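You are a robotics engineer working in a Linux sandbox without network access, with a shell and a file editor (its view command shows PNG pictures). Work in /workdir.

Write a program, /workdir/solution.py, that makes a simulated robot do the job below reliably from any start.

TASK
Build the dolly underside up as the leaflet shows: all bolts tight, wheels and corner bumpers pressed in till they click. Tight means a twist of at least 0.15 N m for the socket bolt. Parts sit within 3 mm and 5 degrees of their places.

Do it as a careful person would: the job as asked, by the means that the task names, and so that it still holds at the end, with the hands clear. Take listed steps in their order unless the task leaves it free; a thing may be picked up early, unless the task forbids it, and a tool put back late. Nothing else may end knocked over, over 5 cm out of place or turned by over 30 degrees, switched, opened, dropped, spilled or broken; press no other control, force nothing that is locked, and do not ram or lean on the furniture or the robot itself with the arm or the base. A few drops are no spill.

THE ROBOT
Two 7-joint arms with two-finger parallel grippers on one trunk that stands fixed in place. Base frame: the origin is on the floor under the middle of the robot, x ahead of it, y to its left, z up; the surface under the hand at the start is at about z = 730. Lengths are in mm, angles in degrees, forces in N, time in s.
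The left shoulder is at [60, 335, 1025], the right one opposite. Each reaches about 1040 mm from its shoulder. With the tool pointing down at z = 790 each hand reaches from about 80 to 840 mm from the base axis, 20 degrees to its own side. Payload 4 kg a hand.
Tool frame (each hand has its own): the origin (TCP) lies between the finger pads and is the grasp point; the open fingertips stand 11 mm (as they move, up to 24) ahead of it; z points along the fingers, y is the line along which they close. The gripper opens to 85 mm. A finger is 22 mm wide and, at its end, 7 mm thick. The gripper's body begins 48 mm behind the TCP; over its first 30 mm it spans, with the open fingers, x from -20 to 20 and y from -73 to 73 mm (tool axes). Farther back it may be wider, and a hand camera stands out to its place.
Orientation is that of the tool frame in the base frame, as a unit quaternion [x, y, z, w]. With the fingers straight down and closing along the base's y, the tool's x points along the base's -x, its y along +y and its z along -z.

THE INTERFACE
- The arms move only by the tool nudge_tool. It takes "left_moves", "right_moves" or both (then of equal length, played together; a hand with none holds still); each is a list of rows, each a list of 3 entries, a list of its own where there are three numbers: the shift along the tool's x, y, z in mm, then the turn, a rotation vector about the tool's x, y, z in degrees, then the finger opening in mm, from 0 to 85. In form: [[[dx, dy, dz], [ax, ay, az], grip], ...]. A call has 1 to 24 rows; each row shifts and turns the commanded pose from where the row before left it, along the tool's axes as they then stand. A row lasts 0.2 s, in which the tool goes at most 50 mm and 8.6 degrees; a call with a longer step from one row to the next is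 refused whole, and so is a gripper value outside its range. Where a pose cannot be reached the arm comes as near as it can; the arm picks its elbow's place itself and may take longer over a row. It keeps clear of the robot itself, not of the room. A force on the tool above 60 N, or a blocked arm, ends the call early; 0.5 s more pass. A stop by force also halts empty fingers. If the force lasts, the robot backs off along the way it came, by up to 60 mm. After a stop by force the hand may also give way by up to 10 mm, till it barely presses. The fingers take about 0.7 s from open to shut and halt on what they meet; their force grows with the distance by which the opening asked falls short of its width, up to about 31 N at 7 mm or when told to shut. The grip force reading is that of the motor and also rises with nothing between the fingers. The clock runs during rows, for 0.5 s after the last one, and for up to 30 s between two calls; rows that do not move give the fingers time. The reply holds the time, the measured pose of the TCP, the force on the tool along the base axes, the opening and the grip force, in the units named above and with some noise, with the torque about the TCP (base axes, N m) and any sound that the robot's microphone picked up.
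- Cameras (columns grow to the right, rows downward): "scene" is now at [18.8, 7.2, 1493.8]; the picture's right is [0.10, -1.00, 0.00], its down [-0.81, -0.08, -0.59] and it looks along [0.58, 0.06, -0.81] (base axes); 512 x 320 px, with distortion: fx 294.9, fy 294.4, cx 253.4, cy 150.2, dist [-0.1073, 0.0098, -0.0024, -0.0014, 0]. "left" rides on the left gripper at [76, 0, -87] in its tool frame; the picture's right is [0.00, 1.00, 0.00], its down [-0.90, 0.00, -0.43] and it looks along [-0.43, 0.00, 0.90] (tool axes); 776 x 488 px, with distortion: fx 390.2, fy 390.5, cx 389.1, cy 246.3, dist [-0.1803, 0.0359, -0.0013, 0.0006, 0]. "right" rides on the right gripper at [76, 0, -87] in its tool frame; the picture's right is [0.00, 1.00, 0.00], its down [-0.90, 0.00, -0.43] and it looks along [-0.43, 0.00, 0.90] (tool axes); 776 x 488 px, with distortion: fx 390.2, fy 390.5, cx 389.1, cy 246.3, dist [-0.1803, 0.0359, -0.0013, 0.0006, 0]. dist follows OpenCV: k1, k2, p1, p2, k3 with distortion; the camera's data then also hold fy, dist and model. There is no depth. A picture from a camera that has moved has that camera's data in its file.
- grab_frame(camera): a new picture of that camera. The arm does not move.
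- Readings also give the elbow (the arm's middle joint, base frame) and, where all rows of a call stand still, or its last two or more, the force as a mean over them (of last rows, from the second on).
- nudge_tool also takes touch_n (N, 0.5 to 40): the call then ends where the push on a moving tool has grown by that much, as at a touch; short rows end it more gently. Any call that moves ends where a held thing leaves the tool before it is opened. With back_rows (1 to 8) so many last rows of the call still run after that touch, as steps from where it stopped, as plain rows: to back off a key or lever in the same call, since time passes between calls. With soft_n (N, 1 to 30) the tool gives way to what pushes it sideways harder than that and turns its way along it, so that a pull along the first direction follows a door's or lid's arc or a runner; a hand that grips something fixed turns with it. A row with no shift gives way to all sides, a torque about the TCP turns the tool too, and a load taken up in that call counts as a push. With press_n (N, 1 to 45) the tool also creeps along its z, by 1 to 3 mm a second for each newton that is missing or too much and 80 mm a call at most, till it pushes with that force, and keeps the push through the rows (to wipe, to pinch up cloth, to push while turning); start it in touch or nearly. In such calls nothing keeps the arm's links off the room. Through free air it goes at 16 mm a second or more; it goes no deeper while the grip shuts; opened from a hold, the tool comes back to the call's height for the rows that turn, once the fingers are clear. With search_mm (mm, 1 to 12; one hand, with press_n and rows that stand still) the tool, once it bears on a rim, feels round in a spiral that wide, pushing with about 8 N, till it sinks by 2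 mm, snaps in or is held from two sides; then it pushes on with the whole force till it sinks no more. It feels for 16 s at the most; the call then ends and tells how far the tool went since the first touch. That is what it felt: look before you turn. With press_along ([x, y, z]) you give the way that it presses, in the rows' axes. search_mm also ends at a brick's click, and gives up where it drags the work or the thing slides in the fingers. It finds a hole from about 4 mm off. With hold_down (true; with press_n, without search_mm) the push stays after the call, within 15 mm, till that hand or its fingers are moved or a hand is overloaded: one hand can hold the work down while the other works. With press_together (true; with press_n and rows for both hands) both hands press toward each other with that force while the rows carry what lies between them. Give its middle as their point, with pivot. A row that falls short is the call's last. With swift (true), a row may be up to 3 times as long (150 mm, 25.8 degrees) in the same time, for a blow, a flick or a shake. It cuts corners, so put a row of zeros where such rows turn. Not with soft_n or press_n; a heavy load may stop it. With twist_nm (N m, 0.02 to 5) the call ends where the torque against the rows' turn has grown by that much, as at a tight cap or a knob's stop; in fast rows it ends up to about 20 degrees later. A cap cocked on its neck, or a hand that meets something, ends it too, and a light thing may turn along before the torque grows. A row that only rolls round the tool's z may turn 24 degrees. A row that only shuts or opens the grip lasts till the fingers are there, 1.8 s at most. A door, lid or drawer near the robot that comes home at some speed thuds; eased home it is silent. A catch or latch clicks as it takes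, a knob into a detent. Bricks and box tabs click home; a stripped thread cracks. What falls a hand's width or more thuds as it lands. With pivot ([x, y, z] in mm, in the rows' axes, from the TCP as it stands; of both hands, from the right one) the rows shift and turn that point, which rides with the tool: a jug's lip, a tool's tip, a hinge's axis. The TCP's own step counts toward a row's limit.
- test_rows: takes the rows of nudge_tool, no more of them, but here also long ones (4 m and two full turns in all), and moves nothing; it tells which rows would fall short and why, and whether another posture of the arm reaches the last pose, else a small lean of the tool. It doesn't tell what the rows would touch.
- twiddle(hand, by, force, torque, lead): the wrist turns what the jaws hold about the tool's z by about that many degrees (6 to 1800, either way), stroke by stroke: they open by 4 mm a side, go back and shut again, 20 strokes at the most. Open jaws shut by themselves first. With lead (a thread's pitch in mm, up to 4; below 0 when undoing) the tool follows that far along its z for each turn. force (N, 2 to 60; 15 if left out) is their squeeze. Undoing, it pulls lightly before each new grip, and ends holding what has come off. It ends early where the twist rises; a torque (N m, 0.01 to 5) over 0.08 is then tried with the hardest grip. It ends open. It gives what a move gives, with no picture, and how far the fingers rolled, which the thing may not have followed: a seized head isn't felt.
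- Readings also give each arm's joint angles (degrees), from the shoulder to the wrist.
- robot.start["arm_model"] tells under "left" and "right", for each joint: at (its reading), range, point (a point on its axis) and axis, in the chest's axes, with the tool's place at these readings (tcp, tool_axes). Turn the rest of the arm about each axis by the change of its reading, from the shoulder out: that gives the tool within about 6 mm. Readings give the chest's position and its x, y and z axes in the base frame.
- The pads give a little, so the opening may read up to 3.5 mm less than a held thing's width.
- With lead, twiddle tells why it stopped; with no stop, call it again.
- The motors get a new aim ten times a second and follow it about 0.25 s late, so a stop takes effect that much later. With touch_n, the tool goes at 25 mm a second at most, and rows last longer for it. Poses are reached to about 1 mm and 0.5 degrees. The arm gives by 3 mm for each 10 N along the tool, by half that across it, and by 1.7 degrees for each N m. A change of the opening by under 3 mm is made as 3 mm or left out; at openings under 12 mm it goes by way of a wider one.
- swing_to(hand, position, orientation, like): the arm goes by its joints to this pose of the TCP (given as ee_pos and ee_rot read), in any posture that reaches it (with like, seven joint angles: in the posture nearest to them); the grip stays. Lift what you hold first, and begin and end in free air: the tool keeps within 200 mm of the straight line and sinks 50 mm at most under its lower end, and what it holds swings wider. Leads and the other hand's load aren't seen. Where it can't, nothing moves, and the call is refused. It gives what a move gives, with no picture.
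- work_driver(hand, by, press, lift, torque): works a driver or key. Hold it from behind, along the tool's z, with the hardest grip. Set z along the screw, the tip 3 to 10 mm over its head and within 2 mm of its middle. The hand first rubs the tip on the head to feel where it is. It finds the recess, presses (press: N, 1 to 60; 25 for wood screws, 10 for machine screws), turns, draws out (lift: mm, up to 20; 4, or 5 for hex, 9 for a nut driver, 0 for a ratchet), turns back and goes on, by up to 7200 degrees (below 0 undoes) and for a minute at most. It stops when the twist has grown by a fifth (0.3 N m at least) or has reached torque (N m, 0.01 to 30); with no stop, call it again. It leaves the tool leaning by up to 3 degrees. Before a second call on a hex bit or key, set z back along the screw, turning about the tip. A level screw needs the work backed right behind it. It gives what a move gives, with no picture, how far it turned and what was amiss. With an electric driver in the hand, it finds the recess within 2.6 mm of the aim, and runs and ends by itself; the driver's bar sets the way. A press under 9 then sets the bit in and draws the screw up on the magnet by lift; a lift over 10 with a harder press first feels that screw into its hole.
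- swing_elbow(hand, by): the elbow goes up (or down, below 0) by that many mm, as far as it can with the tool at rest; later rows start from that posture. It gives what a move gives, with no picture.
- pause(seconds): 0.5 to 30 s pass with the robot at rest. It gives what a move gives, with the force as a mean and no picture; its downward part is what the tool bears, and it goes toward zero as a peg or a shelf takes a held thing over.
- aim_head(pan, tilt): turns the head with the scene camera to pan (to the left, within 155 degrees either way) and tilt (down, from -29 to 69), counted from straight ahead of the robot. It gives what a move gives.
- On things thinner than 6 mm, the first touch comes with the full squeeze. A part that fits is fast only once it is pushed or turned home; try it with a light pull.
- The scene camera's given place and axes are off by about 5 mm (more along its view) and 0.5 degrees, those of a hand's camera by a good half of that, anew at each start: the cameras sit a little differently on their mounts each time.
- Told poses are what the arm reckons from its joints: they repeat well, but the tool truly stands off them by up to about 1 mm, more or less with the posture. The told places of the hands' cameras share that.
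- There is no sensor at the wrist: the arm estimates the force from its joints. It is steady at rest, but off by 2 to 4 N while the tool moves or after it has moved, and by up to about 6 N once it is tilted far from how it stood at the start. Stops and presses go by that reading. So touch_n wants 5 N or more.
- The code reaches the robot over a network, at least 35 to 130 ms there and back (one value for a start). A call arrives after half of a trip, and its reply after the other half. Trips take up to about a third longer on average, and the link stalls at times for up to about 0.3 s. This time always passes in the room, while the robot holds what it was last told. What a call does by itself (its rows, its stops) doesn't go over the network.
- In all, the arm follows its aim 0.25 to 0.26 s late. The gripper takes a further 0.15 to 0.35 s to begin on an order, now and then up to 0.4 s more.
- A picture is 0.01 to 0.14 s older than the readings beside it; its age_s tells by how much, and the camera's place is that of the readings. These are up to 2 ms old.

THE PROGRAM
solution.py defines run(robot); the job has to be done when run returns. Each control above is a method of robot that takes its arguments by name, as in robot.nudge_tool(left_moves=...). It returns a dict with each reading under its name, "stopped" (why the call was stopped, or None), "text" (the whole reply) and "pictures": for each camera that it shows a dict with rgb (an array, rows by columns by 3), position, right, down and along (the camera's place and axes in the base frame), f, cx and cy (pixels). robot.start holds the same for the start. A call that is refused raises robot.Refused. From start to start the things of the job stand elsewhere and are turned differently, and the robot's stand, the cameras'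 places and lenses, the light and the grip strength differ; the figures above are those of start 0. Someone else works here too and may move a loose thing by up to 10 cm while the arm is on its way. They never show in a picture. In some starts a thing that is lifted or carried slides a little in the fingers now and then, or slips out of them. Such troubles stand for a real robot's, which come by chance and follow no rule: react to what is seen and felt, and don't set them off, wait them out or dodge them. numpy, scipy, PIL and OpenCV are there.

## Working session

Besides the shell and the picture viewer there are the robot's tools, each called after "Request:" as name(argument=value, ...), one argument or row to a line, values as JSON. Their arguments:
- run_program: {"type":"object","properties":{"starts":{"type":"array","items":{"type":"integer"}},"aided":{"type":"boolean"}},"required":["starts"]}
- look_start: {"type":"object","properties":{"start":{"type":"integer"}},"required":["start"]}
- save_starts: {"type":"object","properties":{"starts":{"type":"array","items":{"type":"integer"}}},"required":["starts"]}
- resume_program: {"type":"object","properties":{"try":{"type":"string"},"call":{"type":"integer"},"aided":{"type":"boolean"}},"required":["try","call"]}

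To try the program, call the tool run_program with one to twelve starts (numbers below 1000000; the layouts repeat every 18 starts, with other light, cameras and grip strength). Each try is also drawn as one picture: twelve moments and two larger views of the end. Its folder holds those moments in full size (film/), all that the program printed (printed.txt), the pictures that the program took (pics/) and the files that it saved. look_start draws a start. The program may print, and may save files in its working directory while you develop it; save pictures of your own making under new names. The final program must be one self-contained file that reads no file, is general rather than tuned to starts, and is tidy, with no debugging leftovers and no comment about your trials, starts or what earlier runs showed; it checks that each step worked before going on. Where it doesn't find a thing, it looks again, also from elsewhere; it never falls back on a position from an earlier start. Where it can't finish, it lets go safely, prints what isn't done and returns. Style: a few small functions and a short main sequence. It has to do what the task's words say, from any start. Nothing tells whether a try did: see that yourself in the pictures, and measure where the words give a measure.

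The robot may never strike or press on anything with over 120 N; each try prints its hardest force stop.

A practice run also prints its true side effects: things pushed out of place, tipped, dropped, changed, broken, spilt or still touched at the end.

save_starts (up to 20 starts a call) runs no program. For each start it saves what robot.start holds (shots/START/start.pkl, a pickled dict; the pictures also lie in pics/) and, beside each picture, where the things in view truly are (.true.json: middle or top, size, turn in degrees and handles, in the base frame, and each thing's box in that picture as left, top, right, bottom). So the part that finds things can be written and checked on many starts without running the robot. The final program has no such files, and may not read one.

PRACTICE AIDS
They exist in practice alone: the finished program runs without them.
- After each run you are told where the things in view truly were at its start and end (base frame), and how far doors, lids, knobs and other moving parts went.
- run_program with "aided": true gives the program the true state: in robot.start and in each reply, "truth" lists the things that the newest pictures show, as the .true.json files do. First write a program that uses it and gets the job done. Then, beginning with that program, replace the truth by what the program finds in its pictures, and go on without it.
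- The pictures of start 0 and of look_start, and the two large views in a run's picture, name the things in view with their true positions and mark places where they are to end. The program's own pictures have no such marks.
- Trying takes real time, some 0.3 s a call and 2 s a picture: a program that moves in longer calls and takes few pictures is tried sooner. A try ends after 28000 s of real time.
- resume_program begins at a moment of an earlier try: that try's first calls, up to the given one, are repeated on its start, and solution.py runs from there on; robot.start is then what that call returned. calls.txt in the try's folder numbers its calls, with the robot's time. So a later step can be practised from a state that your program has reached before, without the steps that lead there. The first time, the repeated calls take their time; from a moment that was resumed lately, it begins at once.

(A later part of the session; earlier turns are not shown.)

```bash
cd /workdir; cat src/d_arm.py src/e_kinds.py src/f_find.py
```

```text
# ---------------------------------------------------------------- arms

DOWN = turn(180 * Y)
SWIVELS = np.array([30, 20, 40, 10, 50])
PARKED_ARM = Shape(box((50, 500), (-120, 120), (1000, 1480)))


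def spin(axis, angles):
    return Rotation.from_rotvec(np.reshape(angles, (-1, 1)) * axis).as_matrix().reshape(np.shape(angles) + (3, 3))


def wrap(degrees):
    return (degrees + 180) % 360 - 180


def glide(start, end, extra_turn=0):
    """Poses from start to end, close together: the TCP goes straight while the tool leans over and rolls evenly."""
    axis = np.cross(start[:3, 2], end[:3, 2])
    lean = unit(axis) * angle(start[:3, 2], end[:3, 2])
    roll = turn_of(inverse(turn(lean) @ start) @ end)[2] + extra_turn
    way = step_between(start, end)[:3]
    count = 3 * int(0.999 + max(length(way) / 44, length(np.r_[lean, roll]) / 16))
    return [nudged(start, np.r_[way, lean] * share) @ turn(Z * roll * share) for share in np.linspace(0, 1, count + 1)]


class Arm:
    """One arm with its gripper and camera."""

    def __init__(self, robot, side):
        self.robot, self.side, self.sign = robot, side, 1 if side == 'left' else -1
        model = robot.start['arm_model'][side]
        joints = np.array(model['point'] + [model['tcp']]) + robot.start['chest position']
        self.shoulder, self.links = joints[1], length(np.diff(joints[1::2], axis=0))
        self.limits = np.array(model['range'])
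        self.clicks = 0
        self.note(robot.start)
        self.grip = min(self.opening, 85)
        self.lens = inverse(self.pose) @ View(robot.start['pictures'][side]).told
        self.lens_error, self.mat, self.load = np.eye(4), None, None
        self.parking = shift(400, 500 * self.sign, 1030) @ turn(40 * self.sign * Z) @ DOWN
        self.other_arm = Thing(PARKED_ARM, shift(-500 * self.sign * Y))

    def note(self, reply):
        self.pose = shift(reply[self.side + '_ee_pos'])
        self.pose[:3, :3] = Rotation.from_quat(reply[self.side + '_ee_rot']).as_matrix()
        self.opening = reply[self.side + '_grip_width']
        self.joints = np.array(reply[self.side + '_joint angles'])
        self.clicks += any(sound in reply['text'] for sound in ('snap', 'click'))
        return reply

    def look(self):
        view = View(self.robot.grab_frame(camera=self.side)['pictures'][self.side], self)
        self.pose = view.tool
        return view

    def postures(self, poses):
        """The joint angles that reach each pose, one set for every swivel of the elbow."""
        upper, fore, hand = self.links
        poses = np.asarray(poses)[..., None, :, :]
        wrist = poses[..., :3, 3] - hand * poses[..., :3, 2] - self.shoulder
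        span = length(wrist)[..., None].clip(abs(upper - fore) + 1, upper + fore - 0.01)
        ahead = unit(wrist)
        left = unit(np.cross(Z, ahead))
        swivel = np.radians(SWIVELS)[:, None]
        along = (upper ** 2 - fore ** 2 + span ** 2) / (2 * span)
        elbow = along * ahead + np.sqrt(upper ** 2 - along ** 2) * (
            np.cos(swivel) * np.cross(ahead, left) + np.sin(swivel) * self.sign * left)
        link, angles = np.eye(3), []
        for direction in (elbow, ahead * span - elbow, poses[..., :3, 2]):
            local = np.einsum('...ji,...j->...i', link, unit(direction))
            angles += [np.arctan2(local[..., 1], local[..., 0]), np.arccos(local[..., 2].clip(-1, 1))]
            link = link @ spin(Z, angles[-2]) @ spin(Y, angles[-1])
        local = np.einsum('...ji,...j->...i', link, -poses[..., :3, 0])
        joints = np.degrees(np.stack(angles + [np.arctan2(local[..., 1], local[..., 0])], -1))
        return joints * (-self.sign, 1, self.sign, 1, self.sign, 1, self.sign)

    def posture(self, poses):
        """The easiest joint angles for each pose, and by how many degrees they keep from any end or straight joint."""
        joints = self.postures(poses)
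        gaps = np.minimum(joints - self.limits[:, 0], self.limits[:, 1] - joints)
        gaps = np.minimum(gaps.min(-1), np.minimum(joints[..., 3] - 12, joints[..., 5] - 5)) - abs(SWIVELS - 30) / 4
        best = np.minimum(gaps, 25).argmax(-1)[..., None, None]
        return np.take_along_axis(joints, best, -2)[..., 0, :], gaps.max(-1)

    def rows(self, poses, stride=45, turning=8.4):
        rows, start = [], self.pose
        for pose in poses:
            step = inverse(start) @ pose
            count = int(0.999 + max(length(step[:3, 3]) / stride, length(turn_of(step)) / turning))
            part = turn_of(step) / max(count, 1)
            rows += [[(turn(-i * part)[:3, :3] @ step[:3, 3] / count).tolist(), part.tolist(), float(self.grip)]
                     for i in range(count)]
            start = pose
        return rows

    def still(self, count=1):
        return [[[0, 0, 0], [0, 0, 0], float(self.grip)]] * count

    def nudge(self, rows, **options):
        return self.note(self.robot.nudge_tool(**{self.side + '_moves': rows}, **options))

    def follow(self, *poses, stride=45):
        rows = self.rows(poses, stride) + self.still()
        for first in range(0, len(rows), 24):
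            stopped = self.nudge(rows[first:first + 24])['stopped']
            if stopped:
                raise Trouble(stopped)

    def feel(self, goal, force=10):
        """Goes gently toward a goal till something pushes back, and tells how far short it is left."""
        self.nudge(self.rows([goal], 4)[:23] + self.still(), touch_n=force)
        return length(step_between(self.pose, goal)[:3])

    def press(self, force, *way, **options):
        """Presses straight down, sliding along the way if one is given."""
        rows = self.rows(way) + self.still(4)
        self.nudge(self.still(20 - len(rows)) + rows, press_n=force, press_along=(-self.pose[2, :3]).tolist(), **options)

    def can_follow(self, poses):
        rows = self.rows(poses[::-1][::len(poses) // 20 + 1][::-1], 1000, 90) + self.still()
        return 'fall short' not in self.robot.test_rows(**{self.side + '_moves': rows})['text']

    def swing(self, pose):
        """Goes by the joints to an easy posture for the pose. The robot may need a few tries to find a way."""
        for like in [self.posture(pose)[0]] * 3 + list(self.postures(pose)[:3]):
            try:
                return self.note(self.robot.swing_to(
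                    hand=self.side, position=pose[:3, 3].tolist(), like=like.tolist(),
                    orientation=Rotation.from_matrix(pose[:3, :3]).as_quat().tolist()))
            except self.robot.Refused as refusal:
                trouble = Trouble(refusal)
        raise trouble

        self.grip = opening
        self.nudge(self.still())

    def holds_something(self):
        return self.opening > max(self.grip + 1, 2.5)

    def at(self, pose):
        miss = step_between(self.pose, pose)
        return length(miss[:3]) < 8 and length(miss[3:]) < 3

    def in_reach(self, pose):
        """The pose, drawn toward the shoulder if the elbow would be nearly straight there."""
        wrist = pose[:3, 3] - self.links[2] * pose[:3, 2] - self.shoulder
        excess = length(wrist[:2]) - np.sqrt(max((self.links[:2].sum() - 12) ** 2 - wrist[2] ** 2, 0))
        return shift(-max(excess, 0) * unit(wrist * (1, 1, 0))) @ pose

    def route(self, goal, height, farthest):
        """Three legs at a height: back to x = farthest, across with the roll that the wrist has room for, and out."""
        start, end = (raised(pose, height - pose[2, 3]) for pose in (self.pose, goal))
        first, last = (shift(min(farthest - pose[0, 3], 0) * X) @ pose for pose in (start, end))
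        rolls = self.postures(glide(first, last))[:, 0, 6]
        missing = self.posture(goal)[0][6] - self.joints[6] - wrap(np.diff(rolls)).sum()
        legs = glide(start, first), glide(first, last, 360 * self.sign * round(missing / 360)), glide(last, end)
        return [[self.in_reach(pose) for pose in leg] for leg in legs]


# ---------------------------------------------------------------- the four kinds of part

Hold = namedtuple('Hold', 'pose width flaw')


def headings(*leans):
    """Turns: each lean (a rotation vector) at so many headings."""
    return np.array([turn(Z * 360 * i / count) @ turn(lean) for lean, count in leans for i in range(count)])


def holds(point, width, leans, offsets, depths, turns, flaw=0):
    """Poses of a part in the tool frame, with the tool leaning and a point of the part offset and so deep on the pads."""
    return [Hold(shift(x, 0, fingertip(width) - depth) @ turn((180 + lean) * Y) @ turned @ shift(-np.array(point)),
                 width, flaw + abs(x) / 7 + (max(depths) - depth) / 3)
            for lean in leans for x in offsets for depth in depths for turned in turns]


def face_holds(radius, width):
    """Holds on the two faces of a disc, so far from its axis."""
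    return holds((radius, 0, 0), width, [0], (-5, 0, 5), [7, 3], [turn(90 * X) @ turn(90 * Z)], 3)


class Kind:
    """What the program knows of one kind of part.

    name, shape  what it is called and looks like
    colour       its test of lightness, redness and blueness against the mat
    sure, match  the least sureness that counts as seeing it loose, and the least fit in the hand or at its seat
    extent       how far beyond and beside the deck's middle it may lie or roll
    rests        ways it may lie, the usual ones first
    spins        turns that leave it unchanged
    holds        ways to grip it
    tumbles      ways to set it down so that it falls over, or lies handier than before
    fuss         the cost of each degree of a steep lean of the tool when picking it up
    seat         its place on the deck at a corner
    entry, push  how far it goes in, and with what force
    stands       ways it may stand at its seat before it is made fast
    play, tilt   how far it may then stand proud, and lean
    """
    match, fuss, tilt, extent = 0.45, 0, 12, (230, 570)

    def __init__(self, **facts):
        vars(self).update(facts)
        self.holds = [hold for hold in self.holds if self.fits_between_fingers(hold)]

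    def fits_between_fingers(self, hold):
        balls = hand_balls(hold.width + 3)
        return self.shape.gaps(carry(inverse(hold.pose), balls[:, :3]), balls[:, 3]).min() > 0


AS_IT_IS, BOTH_ENDS, ACROSS = headings((0 * X, 1)), headings((0 * X, 2)), headings((0 * X, 4))[1::2]
ROUND, BOTH_FACES = headings((0 * X, 24)), headings((0 * X, 24), (180 * X, 24))
ANY_WAY = headings(*[(lean * unit(way), 18) for lean, count in ((18, 6), (36, 10), (60, 12), (85, 14), (110, 12), (135, 10), (160, 5))
                     for way in ring(1, 0, corners=count)])
DISC_RESTS = [headings((0 * X, 1), (25 * X, 8), (50 * X, 12), (85 * X, 12))]
FORKS = Kind(
    name='fork', shape=FORK, sure=0.52, spins=AS_IT_IS, entry=POCKET_DEPTH, push=10, play=2.5, tilt=2.2,
    colour=lambda light, red, blue: (red + blue > 0.075) & (abs(red - blue + 0.03) < 0.1) & (light > -0.8),
    rests=[headings((0 * X, 30)),
           headings((99 * X, 20), (-99 * X, 20), (-104 * Y, 20), (139 * Y, 20), (25 * Y, 20), (-25 * Y, 20)), ANY_WAY],
    holds=holds((FORK_EARS, 0, 28), 31, range(-70, 71, 10), [0], [13, 10], BOTH_ENDS)
    + holds((FORK_EARS, 0, 33), 27, (-55, -45, -35, 35, 45, 55), [0], [12], ACROSS, 2)
    + holds((0, 0, PLATE / 2), 44, range(45, 316, 15), (-8, 8), [7], AS_IT_IS, 4)
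    + holds((FORK_HOLE - 3, 0, PLATE / 2), PLATE, range(-180, 181, 15), [0], [0], [turn(90 * X)], 4),
    tumbles=[25 * Y, -25 * Y, -104 * Y, 99 * X, -99 * X],
    stands=[np.eye(4), shift(5 * Z)] + [shift(2.5 * Z) @ turn(lean) for lean in (6.5 * X, -6.5 * X, 3.5 * Y, -3.5 * Y)],
    seat=lambda corner: shift(*POCKET * corner, -POCKET_DEPTH) @ turn(-90 * corner[1] * Z))
BOLTS = Kind(
    name='bolt', shape=BOLT, sure=0.66, match=0.58, spins=ROUND, fuss=0.2, entry=SHANK - THREAD, push=8, play=4.5, tilt=30,
    colour=lambda light, red, blue: (light < -1) & (red < 0.3),
    rests=[headings((79 * X, 20), (45 * X, 10), (120 * X, 12), (180 * X, 1)),
           headings((25 * X, 10), (60 * X, 16), (100 * X, 16), (140 * X, 12))],
    holds=holds((0, 0, HEAD / 2), 13, range(-65, 66, 10), (-7.5, -6, -3, 0, 3, 6, 7.5), [4.5, 3.2], AS_IT_IS)
    + holds((0, 0, HEAD / 2), 13, np.outer((-1, 1), range(80, 141, 15)).flat, (-6, 0, 6), [4], AS_IT_IS)
    + holds((0, 0, -11), 8, range(75, 286, 15), (-4, 0, 4), [6, 2.5], AS_IT_IS)
    + holds((0, 0, -4), 26, [0], (-9, -5, 0, 5, 9), [4], headings((79 * Y, 18)), 2),
    tumbles=[120 * X, 45 * X],
    stands=[shift(-depth * Z) for depth in (0, THREAD / 2, THREAD)]
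    + list(shift(-THREAD * Z) @ headings((22 * X, 8)) @ shift(THREAD * Z)),
    seat=lambda corner: FORKS.seat(corner) @ shift(FORK_HOLE, 0, PLATE + THREAD))
WHEELS = Kind(
    name='wheel', shape=WHEEL, sure=0.75, spins=BOTH_FACES, entry=EAR_TOP - AXLE_SEAT + 24, push=10, play=8,
    colour=lambda light, red, blue: red > 0.55, extent=(450, 660), rests=DISC_RESTS,
    holds=holds((0, 0, 0), 50, range(-90, 91, 15), (-4, 0, 4), [8], AS_IT_IS) + face_holds(18, 20),
    tumbles=[30 * X, 60 * X],
    stands=[np.eye(4), shift(4 * Y)],
    seat=lambda corner: FORKS.seat(corner) @ shift(FORK_EARS, 0, AXLE_SEAT) @ turn(90 * X))
BUMPERS = Kind(
    name='bumper', shape=BUMPER, sure=0.7, spins=BOTH_FACES, entry=PIN_HEIGHT, push=16, play=9,
    colour=lambda light, red, blue: blue < -0.45, extent=(450, 660), rests=DISC_RESTS,
    holds=holds((0, 0, 0), 34, range(-90, 91, 15), (-6, 0, 6), [5.5, 3], AS_IT_IS) + face_holds(11, 16),
    tumbles=[30 * X, 60 * X],
    stands=[shift(height * Z) for height in (0, 4, 8)],
    seat=lambda corner: shift(*PIN * corner, 8))
KINDS = [FORKS, BOLTS, WHEELS, BUMPERS]


# ---------------------------------------------------------------- finding the parts

DOUBT = 0.12


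def ground_level(points):
    """The height of the deck, mat or table under points given in the deck's frame."""
    on_mat = (abs(points[..., :2] - (-40, 0)) < (185, 450)).all(-1)
    return np.select([(abs(points[..., :2]) < (110, 155)).all(-1), on_mat], [0, MAT_TOP], TABLE_TOP)


def laid(shape, rest, spot):
    """The pose of a shape that lies on a spot, turned by rest."""
    pose = shift(spot) @ rest @ shift(-shape.middle)
    return raised(pose, spot[2] - carry(pose, shape.corners)[:, 2].min())


def settled(shape, pose, deck, views):
    """The pose slid along the line of sight till the shape just rests on the mat or table, if it nearly does."""
    corners = carry(inverse(deck) @ pose, shape.corners)
    gap = 0.2 + TABLE.gaps(corners, np.zeros(len(corners))).min()
    sight = sum(unit(view.eye - pose[:3, 3]) for view in views)
    return shift(-gap * sight / sight[2]) @ pose if -4 < gap < (0 if shape is WHEEL else 3) else pose


def share_map(deck, views, test, extent, blur, others):
    """Places on the table beside the other things, and the share of the views that pass test(view, pixels) there."""
    xs, ys = np.arange(-234, extent[0], 3), np.arange(-extent[1], extent[1], 3)
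    places = box(xs, ys, [0])
    places[:, 2] = ground_level(places)
    placed = carry(raised(deck, 7), places)
    grid, hits, looks = placed.reshape(len(xs), -1, 3), 0, 0.5
    for view in views:
        free = ~LEAFLET.hides(places + 7 * Z, carry(inverse(deck), view.eye), 3).reshape(len(xs), -1)
        seen = cv2.erode((view.sees(grid) & free).astype(np.uint8), np.ones((3, 3))) > 0
        hits, looks = hits + (seen & test(view, view.pixels(grid))), looks + seen
    shares = cv2.GaussianBlur(hits / looks, (0, 0), blur / 3).ravel()
    for other in others:
        gaps = other.shape.gaps(carry(inverse(other.pose), placed), np.zeros(len(placed)))
        shares[gaps < (15 if other.shape is WHEEL else 2)] = 0
    return carry(deck, places), shares


def spots_by_colour(kind, deck, views, others):
    return share_map(deck, views, lambda view, pixels: view.tinted(pixels, kind.colour), kind.extent,
                     kind.shape.radius / 3, others)


def spots_by_edges(kind, deck, views, others):
    known = others + [Thing(TABLE, deck), Thing(LEAFLET, deck)]
    return share_map(deck, views, lambda view, pixels: view.strange(pixels, known), (180, 480),
                     kind.shape.radius / 2.5, others)


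def edge_maps(view, spot, reach, tolerance):
    """Round a spot of the picture, how surely an edge of each of six directions lies within the tolerance."""
    half, grown = int(1.3 * reach / view.grain(spot)), 2 * round(tolerance / view.grain(spot) / 2) + 1
    corner = view.pixels(spot).round() - half
    pixels = corner + np.moveaxis(np.indices((2 * half, 2 * half))[::-1], 0, -1)
    colours = sample(view.colours, pixels)
    down, right = np.gradient(colours, axis=(0, 1)) / (colours[..., :1] + 20)
    changes = np.array([length(np.cos(a) * right + np.sin(a) * down) for a in np.arange(6) * np.pi / 6], np.float32)
    maps = changes ** 2 / (changes ** 2 + FAINT ** 2) * (changes / changes.max(0).clip(1e-6)) ** 8
    maps = np.where(view.shows(pixels), maps, 0.2)
    return corner, np.array([cv2.dilate(m, np.ones((grown, grown))) for m in maps])


def guesses(shape, rests, spot, views, thorough):
    """The ways of lying near a spot whose outlines agree best with the views."""
    step, span, count = (1 + shape.radius / 25, *((11, 8) if thorough else (7, 4)))
    offsets = box(*[np.arange(-span, span + 1) * step] * 2, np.arange(-1, 20 if thorough else 10, 4.5))
    maps = [edge_maps(view, spot, shape.radius + 1.7 * span * step, 1.3 * step) for view in views]
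    moves = [view.pixels(spot + offsets) - view.pixels(spot) for view in views]
    rated = []
    for rest in rests:
        pose, scores, total = laid(shape, rest, spot), 0, 1
        for view, move, (corner, image) in zip(views, moves, maps):
            _, pixels, normals = view.outline(shape, pose, spacing=shape.radius / 12 / view.grain(spot))
            u, v = np.clip(pixels + move[:, None] - corner + 0.5, 0, image.shape[1] - 1).astype(int).T
            directions = np.round(np.arctan2(normals[:, 1], normals[:, 0]) * 6 / np.pi).astype(int) % 6
            scores, total = scores + image[directions[:, None], v, u].sum(0), total + len(pixels)
        rated.append((scores.max() / total, shift(offsets[scores.argmax()]) @ pose))
    return [pose for _, pose in sorted(rated, key=lambda entry: -entry[0])[:count]]


def colour_match(kind, pose, views, others):
    """The share of the outline that is in sight and has the kind's colour on just one side."""
    borders, total = 0, 5
    for view in views:
        _, pixels, normals = view.outline(kind.shape, pose, others)
        total += len(view.outline(kind.shape, pose)[0])
        if len(pixels):
            sides = view.tinted(np.array([pixels + 2.5 * normals, pixels - 2.5 * normals]), kind.colour)
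            borders += np.logical_xor(*sides).sum()
    return borders / total


def nearest_views(views, spot):
    return sorted((view for view in views if view.sees(spot)), key=lambda view: view.grain(spot))[:4]


def surest(findings):
    return max(findings, key=lambda finding: finding[0])


def recognise(kind, guess, deck, views, others):
    """How sure it is that a part lies about as guessed, and that part."""
    pose, match = locate(kind.shape, guess, views, (4, 4, 4, 12, 12, 12), others)
    overlap = max(-room([pose], kind.shape.balls, others)[0] - 1.5, 0)
    sureness = match + colour_match(kind, pose, views, others) / 2 - overlap / 20
    return sureness, Thing(kind.shape, settled(kind.shape, pose, deck, views))


def identify(kind, spot, deck, views, others, thorough=False):
    """How sure it is that a part lies near a spot, and that part."""
    views = nearest_views(views, spot + 8 * Z)
    found = [(0, None)]
    for rests in kind.rests[:3 if thorough else 2] if len(views) > 1 else []:
        found += [recognise(kind, guess, deck, views, others) for guess in guesses(kind.shape, rests, spot, views[:3], thorough)]
        sureness, part = surest(found)
        if sureness < (0.15 if thorough else 0.3):
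            break
        found.append(recognise(kind, part.pose, deck, views, others))
        if sureness > kind.sure + 0.2:
            break
    return surest(found)


def search(kind, count, deck, views, others, thorough=False):
    """Up to so many parts of a kind that the views show beside the other things, each with how sure that is.

    A quick search goes by the kind's colour; a thorough one by edges that nothing else accounts for.
    """
    places, shares = (spots_by_edges if thorough else spots_by_colour)(kind, deck, views, others)
    found = []
    for _ in range(count + 3 if thorough else 14):
        if shares.max() < 0.12 or sum(sureness > kind.sure + DOUBT for sureness, _ in found) >= count:
            break
        spot = places[shares.argmax()]
        sureness, part = identify(kind, spot, deck, views, others, thorough)
        shares[length(places - spot) < kind.shape.radius * 0.7 + 6] = 0
        if sureness > kind.sure:
            found = distinct(found + [(sureness, part)], others)
            shares[length(places - part.middle) < kind.shape.radius + 4] = 0
    return found[:count]


def distinct(findings, others):
    """The findings, surest first, without those that lie where a surer one or another of their kind does."""
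    kept = []
    for sureness, part in sorted(findings, key=lambda finding: -finding[0]):
        rivals = [other for other in others + [other for _, other in kept] if other.shape is part.shape]
        if all(length(other.middle - part.middle) > 0.85 * part.shape.radius for other in rivals):
            kept.append((sureness, part))
    return kept
```

```bash
cd /workdir; cat src/g_bench.py src/h_plan.py
```

```text
# ---------------------------------------------------------------- the bench and the way across it

DECK_LEVEL, DECK_MATCH = 760, 0.35
TRUNK = Thing(Shape(box((-200, 130), (-420, 420), (600, 1150))), np.eye(4))
STATIONS = [(25, 370, 185, 60, -5), (-25, 370, 200, 90, -5), (-80, 420, 170, 110, 25), (-100, 190, 205, 0, 10),
            (-110, 50, 180, 0, -5), (-70, 0, 130, 0, -30), (-40, 70, 140, 75, 25), (-20, 20, 160, 160, 25)]


def find_deck(view):
    """A first guess of the deck's pose from the head camera: four light pockets in a dark face."""
    def grid(half):
        return np.stack(np.meshgrid(*[np.arange(-half, half + 1, 4)] * 2, [0], indexing='ij'), -1)[:, :, 0]

    ground, best = grid(500) + (600, 0, DECK_LEVEL), (-np.inf,)
    light = np.log(np.maximum(sample(view.colours, view.pixels(ground))[..., 0], 0) + 15)
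    for yaw in range(-45, 46, 3):
        spots = abs(carry(turn(-yaw * Z), grid(200)))[..., :2]
        pockets, face = (abs(spots - POCKET) < (22, 41)).all(-1), (spots < (106, 150)).all(-1)
        pattern = ((pockets - pockets.sum() / face.sum()) * face).astype(np.float32)
        scores = cv2.matchTemplate(light, pattern, cv2.TM_CCORR) / np.square(pattern).sum()
        if scores.max() > best[0]:
            best = scores.max(), shift(ground.reshape(-1, 3)[np.ravel_multi_index(
                np.unravel_index(scores.argmax(), scores.shape), ground.shape[:2])] + (200, 200, 0)) @ turn(yaw * Z)
    if best[0] < 0.4:
        raise Trouble('the deck is not in sight')
    return best[1]


def calibrate(arm, deck, views):
    """Finds how the arm's camera sits on its mount, corrects the views by that, and gives the deck's pose."""
    def model(step, view):
        return view.pose @ inverse(view.pose @ nudged(np.eye(4), step[6:])) @ nudged(deck, step[:6])

    error = arm.lens_error
    for reach in (16, 6, 2):
        step, match = fit(DECK, views[3:], model, [20, 20, 0.02, 0.02, 0.02, 5, 3, 3, 6, 0.4, 0.4, 0.4], reach)
        deck, error = nudged(deck, step[:6]), error @ nudged(np.eye(4), step[6:])
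        for view in views:
            view.pose = view.told @ error
    if match < DECK_MATCH:
        raise Trouble('the deck was not recognised')
    arm.lens_error = error
    return deck


class Bench:
    """The arms, and what is known to stand on the table."""

    def __init__(self, robot):
        self.robot, self.arms = robot, [Arm(robot, side) for side in ('left', 'right')]
        self.deck, self.loose, self.fitted, self.done = None, [], {}, set()
        self.last_grasp, self.bad_grasps = np.eye(4), []

    def to_do(self):
        return [step for step in itertools.product(KINDS, CORNERS) if step not in self.done]

    def fixtures(self, *shapes):
        return [Thing(shape, self.deck.pose) for shape in shapes]

    def parts(self, *without):
        return [thing for thing in self.loose + list(self.fitted.values()) if thing not in without]

    def obstacles(self, *without):
        return self.fixtures(TABLE, LEAFLET, DECK, JIG) + [TRUNK] + self.parts(*without)

    def screens(self, spot, *without):
        """The things that may hide what lies at a spot."""
        return self.fixtures(JIG) + [thing for thing in self.parts(*without) if length(thing.middle - spot) < 170]

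    def seat(self, kind, corner):
        return self.deck.pose @ kind.seat(corner)

    def clicks(self):
        return sum(arm.clicks for arm in self.arms)

    def park(self, arm):
        """Takes an arm aside, and turns its shoulder back if a reach across has flipped it."""
        if not arm.at(arm.parking):
            self.move(arm, arm.parking)
            if arm.joints[1] < 5:
                arm.swing(arm.parking)

    def travel(self, arm, goal, *near):
        """Takes the tool to a goal, with the other arm out of the way."""
        for other in self.arms:
            if other is not arm:
                self.park(other)
        self.move(arm, goal, *near)

    def free_route(self, arm, goal, near):
        """The route that keeps best clear of everything while it stays low and direct."""
        balls = hand_balls(max(arm.grip, arm.opening))
        if arm.load:
            dots = arm.load.shape.balls
            balls = np.vstack([balls, np.c_[carry(arm.load.pose, dots[:, :3]), dots[:, 3]]])
        table, leaflet, *things = self.obstacles(*near)
        best = np.inf, None
        for detour, rise, back in sorted((rise / 20 + back / 50, rise, back) for rise in range(0, 200, 15) for back in (0, 130)):
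            if detour < best[0]:
                legs = arm.route(goal, max(arm.pose[2, 3], goal[2, 3]) + rise, self.deck.pose[0, 3] + 20 if back else np.inf)
                flaw = detour + sum(max(wanted - room(sum(legs, []), balls, group).min(), 0)
                                    for group, wanted in (([table, arm.other_arm] + things, 10), ([leaflet], 10), (near, 4)))
                best = min(best, (flaw, legs), key=lambda entry: entry[0])
        return [pose for leg in best[1] for pose in leg[::3]] + [goal]

    def move(self, arm, goal, *near):
        """Goes by a free route, or high up by the joints where the arm can't follow that."""
        route = self.free_route(arm, goal, near)
        if arm.can_follow(route):
            arm.follow(*route)
        if not arm.at(goal):
            deck = self.deck.pose
            back, _, out = arm.route(goal, max(arm.pose[2, 3], goal[2, 3], deck[2, 3] + 200), deck[0, 3] - 20)
            arm.follow(*back[::3])
            try:
                arm.swing(out[0])
            except Trouble:
                arm.swing(arm.parking)
                arm.swing(out[0])
            arm.follow(*out[::3], goal)

    def look(self, arm):
        """A picture from the arm's camera, with the colour that the mat has in it."""
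        view, spots = arm.look(), carry(self.deck.pose, BARE_MAT)
        spots = spots[view.sees(spots)]
        if len(spots) > 60 or arm.mat is None:
            arm.mat = np.median(view.logs(view.pixels(spots[None]))[0], 0)
        view.mat = arm.mat
        return view

    def tour(self, arm, stations, jitter=0):
        """Pictures from stations over the deck: place (mirrored for the right arm), heading and lean."""
        views, arm.grip = [], 85
        for x, y, z, heading, lean in stations:
            goal = self.deck.pose @ shift(x - jitter, (y + jitter) * arm.sign, z) @ turn(heading * arm.sign * Z) @ DOWN @ turn(lean * Y)
            goal = arm.in_reach(goal)
            if arm.posture(goal)[1] > 3:
                self.travel(arm, goal)
                views.append(self.look(arm))
        return views

    def first_tour(self):
        """Finds the deck and calibrates both hand cameras on it; gives the pictures taken on the way."""
        for arm in self.arms:
            arm.swing(arm.parking)
        self.deck = Thing(DECK, find_deck(View(self.robot.grab_frame(camera='scene')['pictures']['scene'])))
        views, decks = [], []
        for arm in self.arms:
            seen = self.tour(arm, STATIONS)
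            self.deck.pose = calibrate(arm, self.deck.pose, seen)
            views += seen
            decks.append(self.deck.pose)
        self.deck.pose = nudged(decks[0], step_between(*decks) / 2)
        return views

    def set_up(self):
        """Finds the deck and the parts; where that fails it looks again, with the head aimed elsewhere."""
        for pan in (0, 15, -15, 0):
            try:
                return self.take_stock(self.first_tour())
            except Trouble as trouble:
                print('Looking again:', trouble)
                self.robot.aim_head(pan=pan, tilt=50)
        raise Trouble('the deck was not found')

    def survey(self, jitter):
        return [view for arm in self.arms for view in self.tour(arm, STATIONS[:7], jitter)]

    def seated(self, kind, corner, views):
        """The part's pose if the views show it in its seat, home or not yet, else None."""
        seat = self.seat(kind, corner)
        others = self.screens(seat[:3, 3], self.fitted.get((kind, corner))) + [Thing(DECK, self.deck.pose, -1)]
        fits = [locate(kind.shape, seat @ stand, views, (2, 2, 2, 3, 3, 3), others) for stand in kind.stands]
        pose, match = max(fits, key=lambda entry: entry[1] * (length(step_between(seat, entry[0])[:3]) < 12))
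        miss, lean = step_between(seat, pose), angle(seat[:3, 2], pose[:3, 2])
        if match > kind.match and length(miss[:2]) < 4.5 + lean / 10 and miss[2] < kind.play and lean < kind.tilt:
            return pose

    def follow_deck(self, views):
        """Finds the deck anew, in case it has been pushed; what is fitted goes with it."""
        views = nearest_views(views, self.deck.middle)
        for offset in sorted(box(*[range(-100, 101, 20)] * 2, [0]), key=length):
            pose = shift(offset) @ self.deck.pose
            for slack in (12, 12, 2):
                pose, match = locate(DECK, pose, views, (slack, slack, 0.02, 0.02, 0.02, slack / 3), self.fitted.values())
            if match > DECK_MATCH:
                break
        change = pose @ inverse(self.deck.pose)
        if match > DECK_MATCH and length(step_between(self.deck.pose, pose) * (1, 1, 1, 3, 3, 3)) > 3:
            for thing in [self.deck, *self.fitted.values()]:
                thing.pose = change @ thing.pose

    def take_stock(self, views):
        """Finds the loose parts; if one is missing, it looks again from elsewhere."""
        if not self.find_parts(views):
            self.find_parts(views + self.survey(45))

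    def find_parts(self, views):
        """Tells whether all parts are there. What a quick search leaves in doubt is sought thoroughly."""
        fixtures = self.fixtures(JIG) + [Thing(DECK, raised(self.deck.pose, -3))]
        self.loose, doubtful = [], {}
        for thorough, kind in itertools.product((False, True), (WHEELS, BUMPERS, FORKS, BOLTS)):
            missing = len(CORNERS) - sum(part.shape is kind.shape for part in self.parts())
            if missing > 0:
                found = search(kind, missing, self.deck.pose, views, fixtures + self.parts(), thorough)
                found = distinct(found + doubtful.get(kind, []), self.parts())[:missing]
                self.loose += [part for sureness, part in found if thorough or sureness > kind.sure + DOUBT]
                doubtful[kind] = found
        return len(self.parts()) >= len(KINDS) * len(CORNERS)


# ---------------------------------------------------------------- choosing arm and hold

Plan = namedtuple('Plan', 'cost arm part hold grasp target')
AWKWARD = 14


def opening_for(width):
    return width + min(4 + width / 4, 14)


def lifted(tools, height):
    """Tool poses raised the way by which open fingers slide off a part."""
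    across, out = tools[..., :3, 1], tools.copy()
    out[..., :3, 3] += height * unit(Z - across * across[..., 2:])
    return out


def spun(kind, pose):
    """All poses in which the part looks as at this one, among them those with a level y axis."""
    if len(kind.spins) > 1 and abs(pose[2, 2]) < 0.98:
        pose = frame(pose[:3, 3], pose[:3, 2], np.cross(Z, pose[:3, 2]))
    return pose @ kind.spins


def all_spun(kind, poses):
    return np.concatenate([spun(kind, pose) for pose in poses])


def awkwardness(arm, tools, width, things):
    """How ill the hand fits at each pose, open and shut to that width; infinite where it can't go."""
    costs = np.full(len(tools), np.inf)
    chosen = np.flatnonzero((tools[:, 2, 2] < -0.3) & (abs(tools[:, 2, 1]) < 0.55))
    if len(chosen):
        leeway = arm.posture([tools[chosen], lifted(tools[chosen], 20)])[1].min(0)
        chosen, leeway = chosen[leeway > 4], leeway[leeway > 4]
        shut = hand_balls(width)
        balls = np.vstack([hand_balls(opening_for(width)), shut[shut[:, 3] < 4]])
        gaps = np.array([room(tools[chosen], balls, group) for group in (things[:1], things[1:] + [arm.other_arm])])
        tightness = (4 / gaps.clip(0.3) + 10 * (0.5 - gaps).clip(0)).sum(0)
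        lean = 2 * (1 + tools[chosen, 2, 2]) + 6 * abs(tools[chosen, 2, 1])
        flaws = tightness + lean + 25 / leeway + (-arm.sign * tools[chosen, 1, 3] - 300).clip(0) / 30
        costs[chosen] = np.where(gaps.min(0) > -1, flaws, np.inf)
    return costs


def easiest(arm, holds, poses, things, turning=0.1):
    """For each hold, the least awkward of the part's poses and its cost; turning the tool costs too."""
    tools = poses @ inverse(np.array([hold.pose for hold in holds]))[:, None]
    costs = turning * length((tools - arm.pose)[..., :3, :3].reshape(len(holds), -1, 9))
    widths = np.array([hold.width for hold in holds])
    for width in set(widths):
        costs[widths == width] += awkwardness(arm, tools[widths == width].reshape(-1, 4, 4), width, things).reshape(-1, len(poses))
    return poses[costs.argmin(1)], costs.min(1)


def handiest(bench, arm, poses):
    """Of the poses, the one that what the arm holds is brought to most easily, or None."""
    best, costs = easiest(arm, [Hold(arm.load.pose, arm.opening, 0)], poses, bench.obstacles(), 1)
    return best[0] if np.isfinite(costs[0]) else None


def plan_carry(bench, arms, kind, part, targets, turning=0.1):
    """The best way for one of the arms to bring a part to one of the target poses, or None."""
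    things, plans = bench.obstacles(part), []
    for arm in arms:
        starts, costs = easiest(arm, kind.holds, spun(kind, part.pose), things, turning)
        usable = np.flatnonzero(np.isfinite(costs))
        holds = [kind.holds[i] for i in usable]
        for i, hold, end, cost in zip(usable, holds, *easiest(arm, holds, targets, things, 0)) if holds else []:
            grasp = starts[i] @ inverse(hold.pose)
            failures = sum(length(step_between(grasp, other)) < 30 for other in bench.bad_grasps)
            cost += costs[i] + hold.flaw + 2 * failures + kind.fuss * max(angle(grasp[:3, 2], -Z) - 15, 0)
            plans.append(Plan(cost, arm, part, hold, grasp, end))
    return cheapest(plan for plan in plans if np.isfinite(plan.cost))


def cheapest(plans):
    return min(filter(None, plans), key=lambda plan: plan.cost, default=None)


def resting_places(bench, part, rest):
    """Poses in which the part, turned by rest, could lie on the mat, from the roomiest and handiest spots on."""
    spots = carry(bench.deck.pose, BARE_MAT[(abs(BARE_MAT[:, :2] + (40, 0)) < (150, 400)).all(1)])
    ball = np.array([[0, 0, 0, part.shape.radius + 22]])
    merits = room([shift(spot) for spot in spots], ball, bench.obstacles(part)[1:])
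    merits -= length(spots[:, :2] - (520, 0)) / 15 + 30 * (length(spots - part.middle) < 40)
    places = []
    for _ in range(4):
        spot = spots[merits.argmax()]
        merits[length(spots - spot) < 120] = -np.inf
        places += [laid(part.shape, heading @ rest, spot) for heading in ROUND[::3]]
    return places


def plan_relay(bench, kind, part, seats):
    """A way to lay the part down where it is easily taken to its seat from, at the cost of the harder leg; or None."""
    places, plans = resting_places(bench, part, kind.rests[0][0]), []
    first = plan_carry(bench, bench.arms, kind, part, all_spun(kind, places))
    for place in places if first else []:
        onward = plan_carry(bench, bench.arms, kind, Thing(kind.shape, place), seats)
        plan = onward and plan_carry(bench, bench.arms, kind, part, spun(kind, place))
        if plan:
            plans.append(plan._replace(cost=max(plan.cost, onward.cost) + 3))
            if plans[-1].cost < max(first.cost + 4, AWKWARD):
                break
    return cheapest(plans)


def plan_tumble(bench, kind, part):
    """A way to get the part into the open when it can't well be laid down the usual way up; or None."""
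    plans = []
    for rank, rest in enumerate([*map(turn, kind.tumbles), part.attitude]):
        plan = plan_carry(bench, bench.arms, kind, part, all_spun(kind, resting_places(bench, part, rest)))
        plans.append(plan and plan._replace(cost=plan.cost + 8 + 2 * rank))
    return cheapest(plans)


def plan_any(bench, kind, part, seats):
    """The best way to get a part to its seat, by way of the mat if going straight there is awkward; or None."""
    plan = plan_carry(bench, bench.arms, kind, part, seats)
    if not plan or plan.cost > AWKWARD:
        plan = cheapest([plan, plan_relay(bench, kind, part, seats)])
    if not plan or plan.cost > 1.5 * AWKWARD:
        plan = cheapest([plan, plan_tumble(bench, kind, part)])
    return plan


def overhead(bench, point, opening, things, fuss):
    """The arm and tool pose that best bring the fingertips onto a point; fuss is the cost of each degree of lean."""
    leans, options = np.repeat((0, 2, 3, 4, 5, 6, 8, 12, 16, 22, 30), len(ROUND)), []
    for arm in bench.arms:
        outward = [turn(lean * unit(np.cross(point - arm.shoulder, Z))) @ roll for lean, roll in zip(leans, itertools.cycle(ROUND))]
        tools = shift(point) @ outward @ DOWN @ shift(-fingertip(opening) * Z)
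        tools[:, 2, 3] += 11 * np.sin(np.radians(leans))
        costs = awkwardness(arm, tools, opening, things) + fuss * leans + length((tools - arm.pose)[:, :3, :3].reshape(-1, 9)) / 5
        options.append((costs.min() + 0.5 * arm.at(arm.parking), arm, tools[costs.argmin()]))
    cost, arm, tool = min(options, key=lambda option: option[0])
    if not np.isfinite(cost):
        raise Trouble('no hand can get over that place')
    return arm, tool
```

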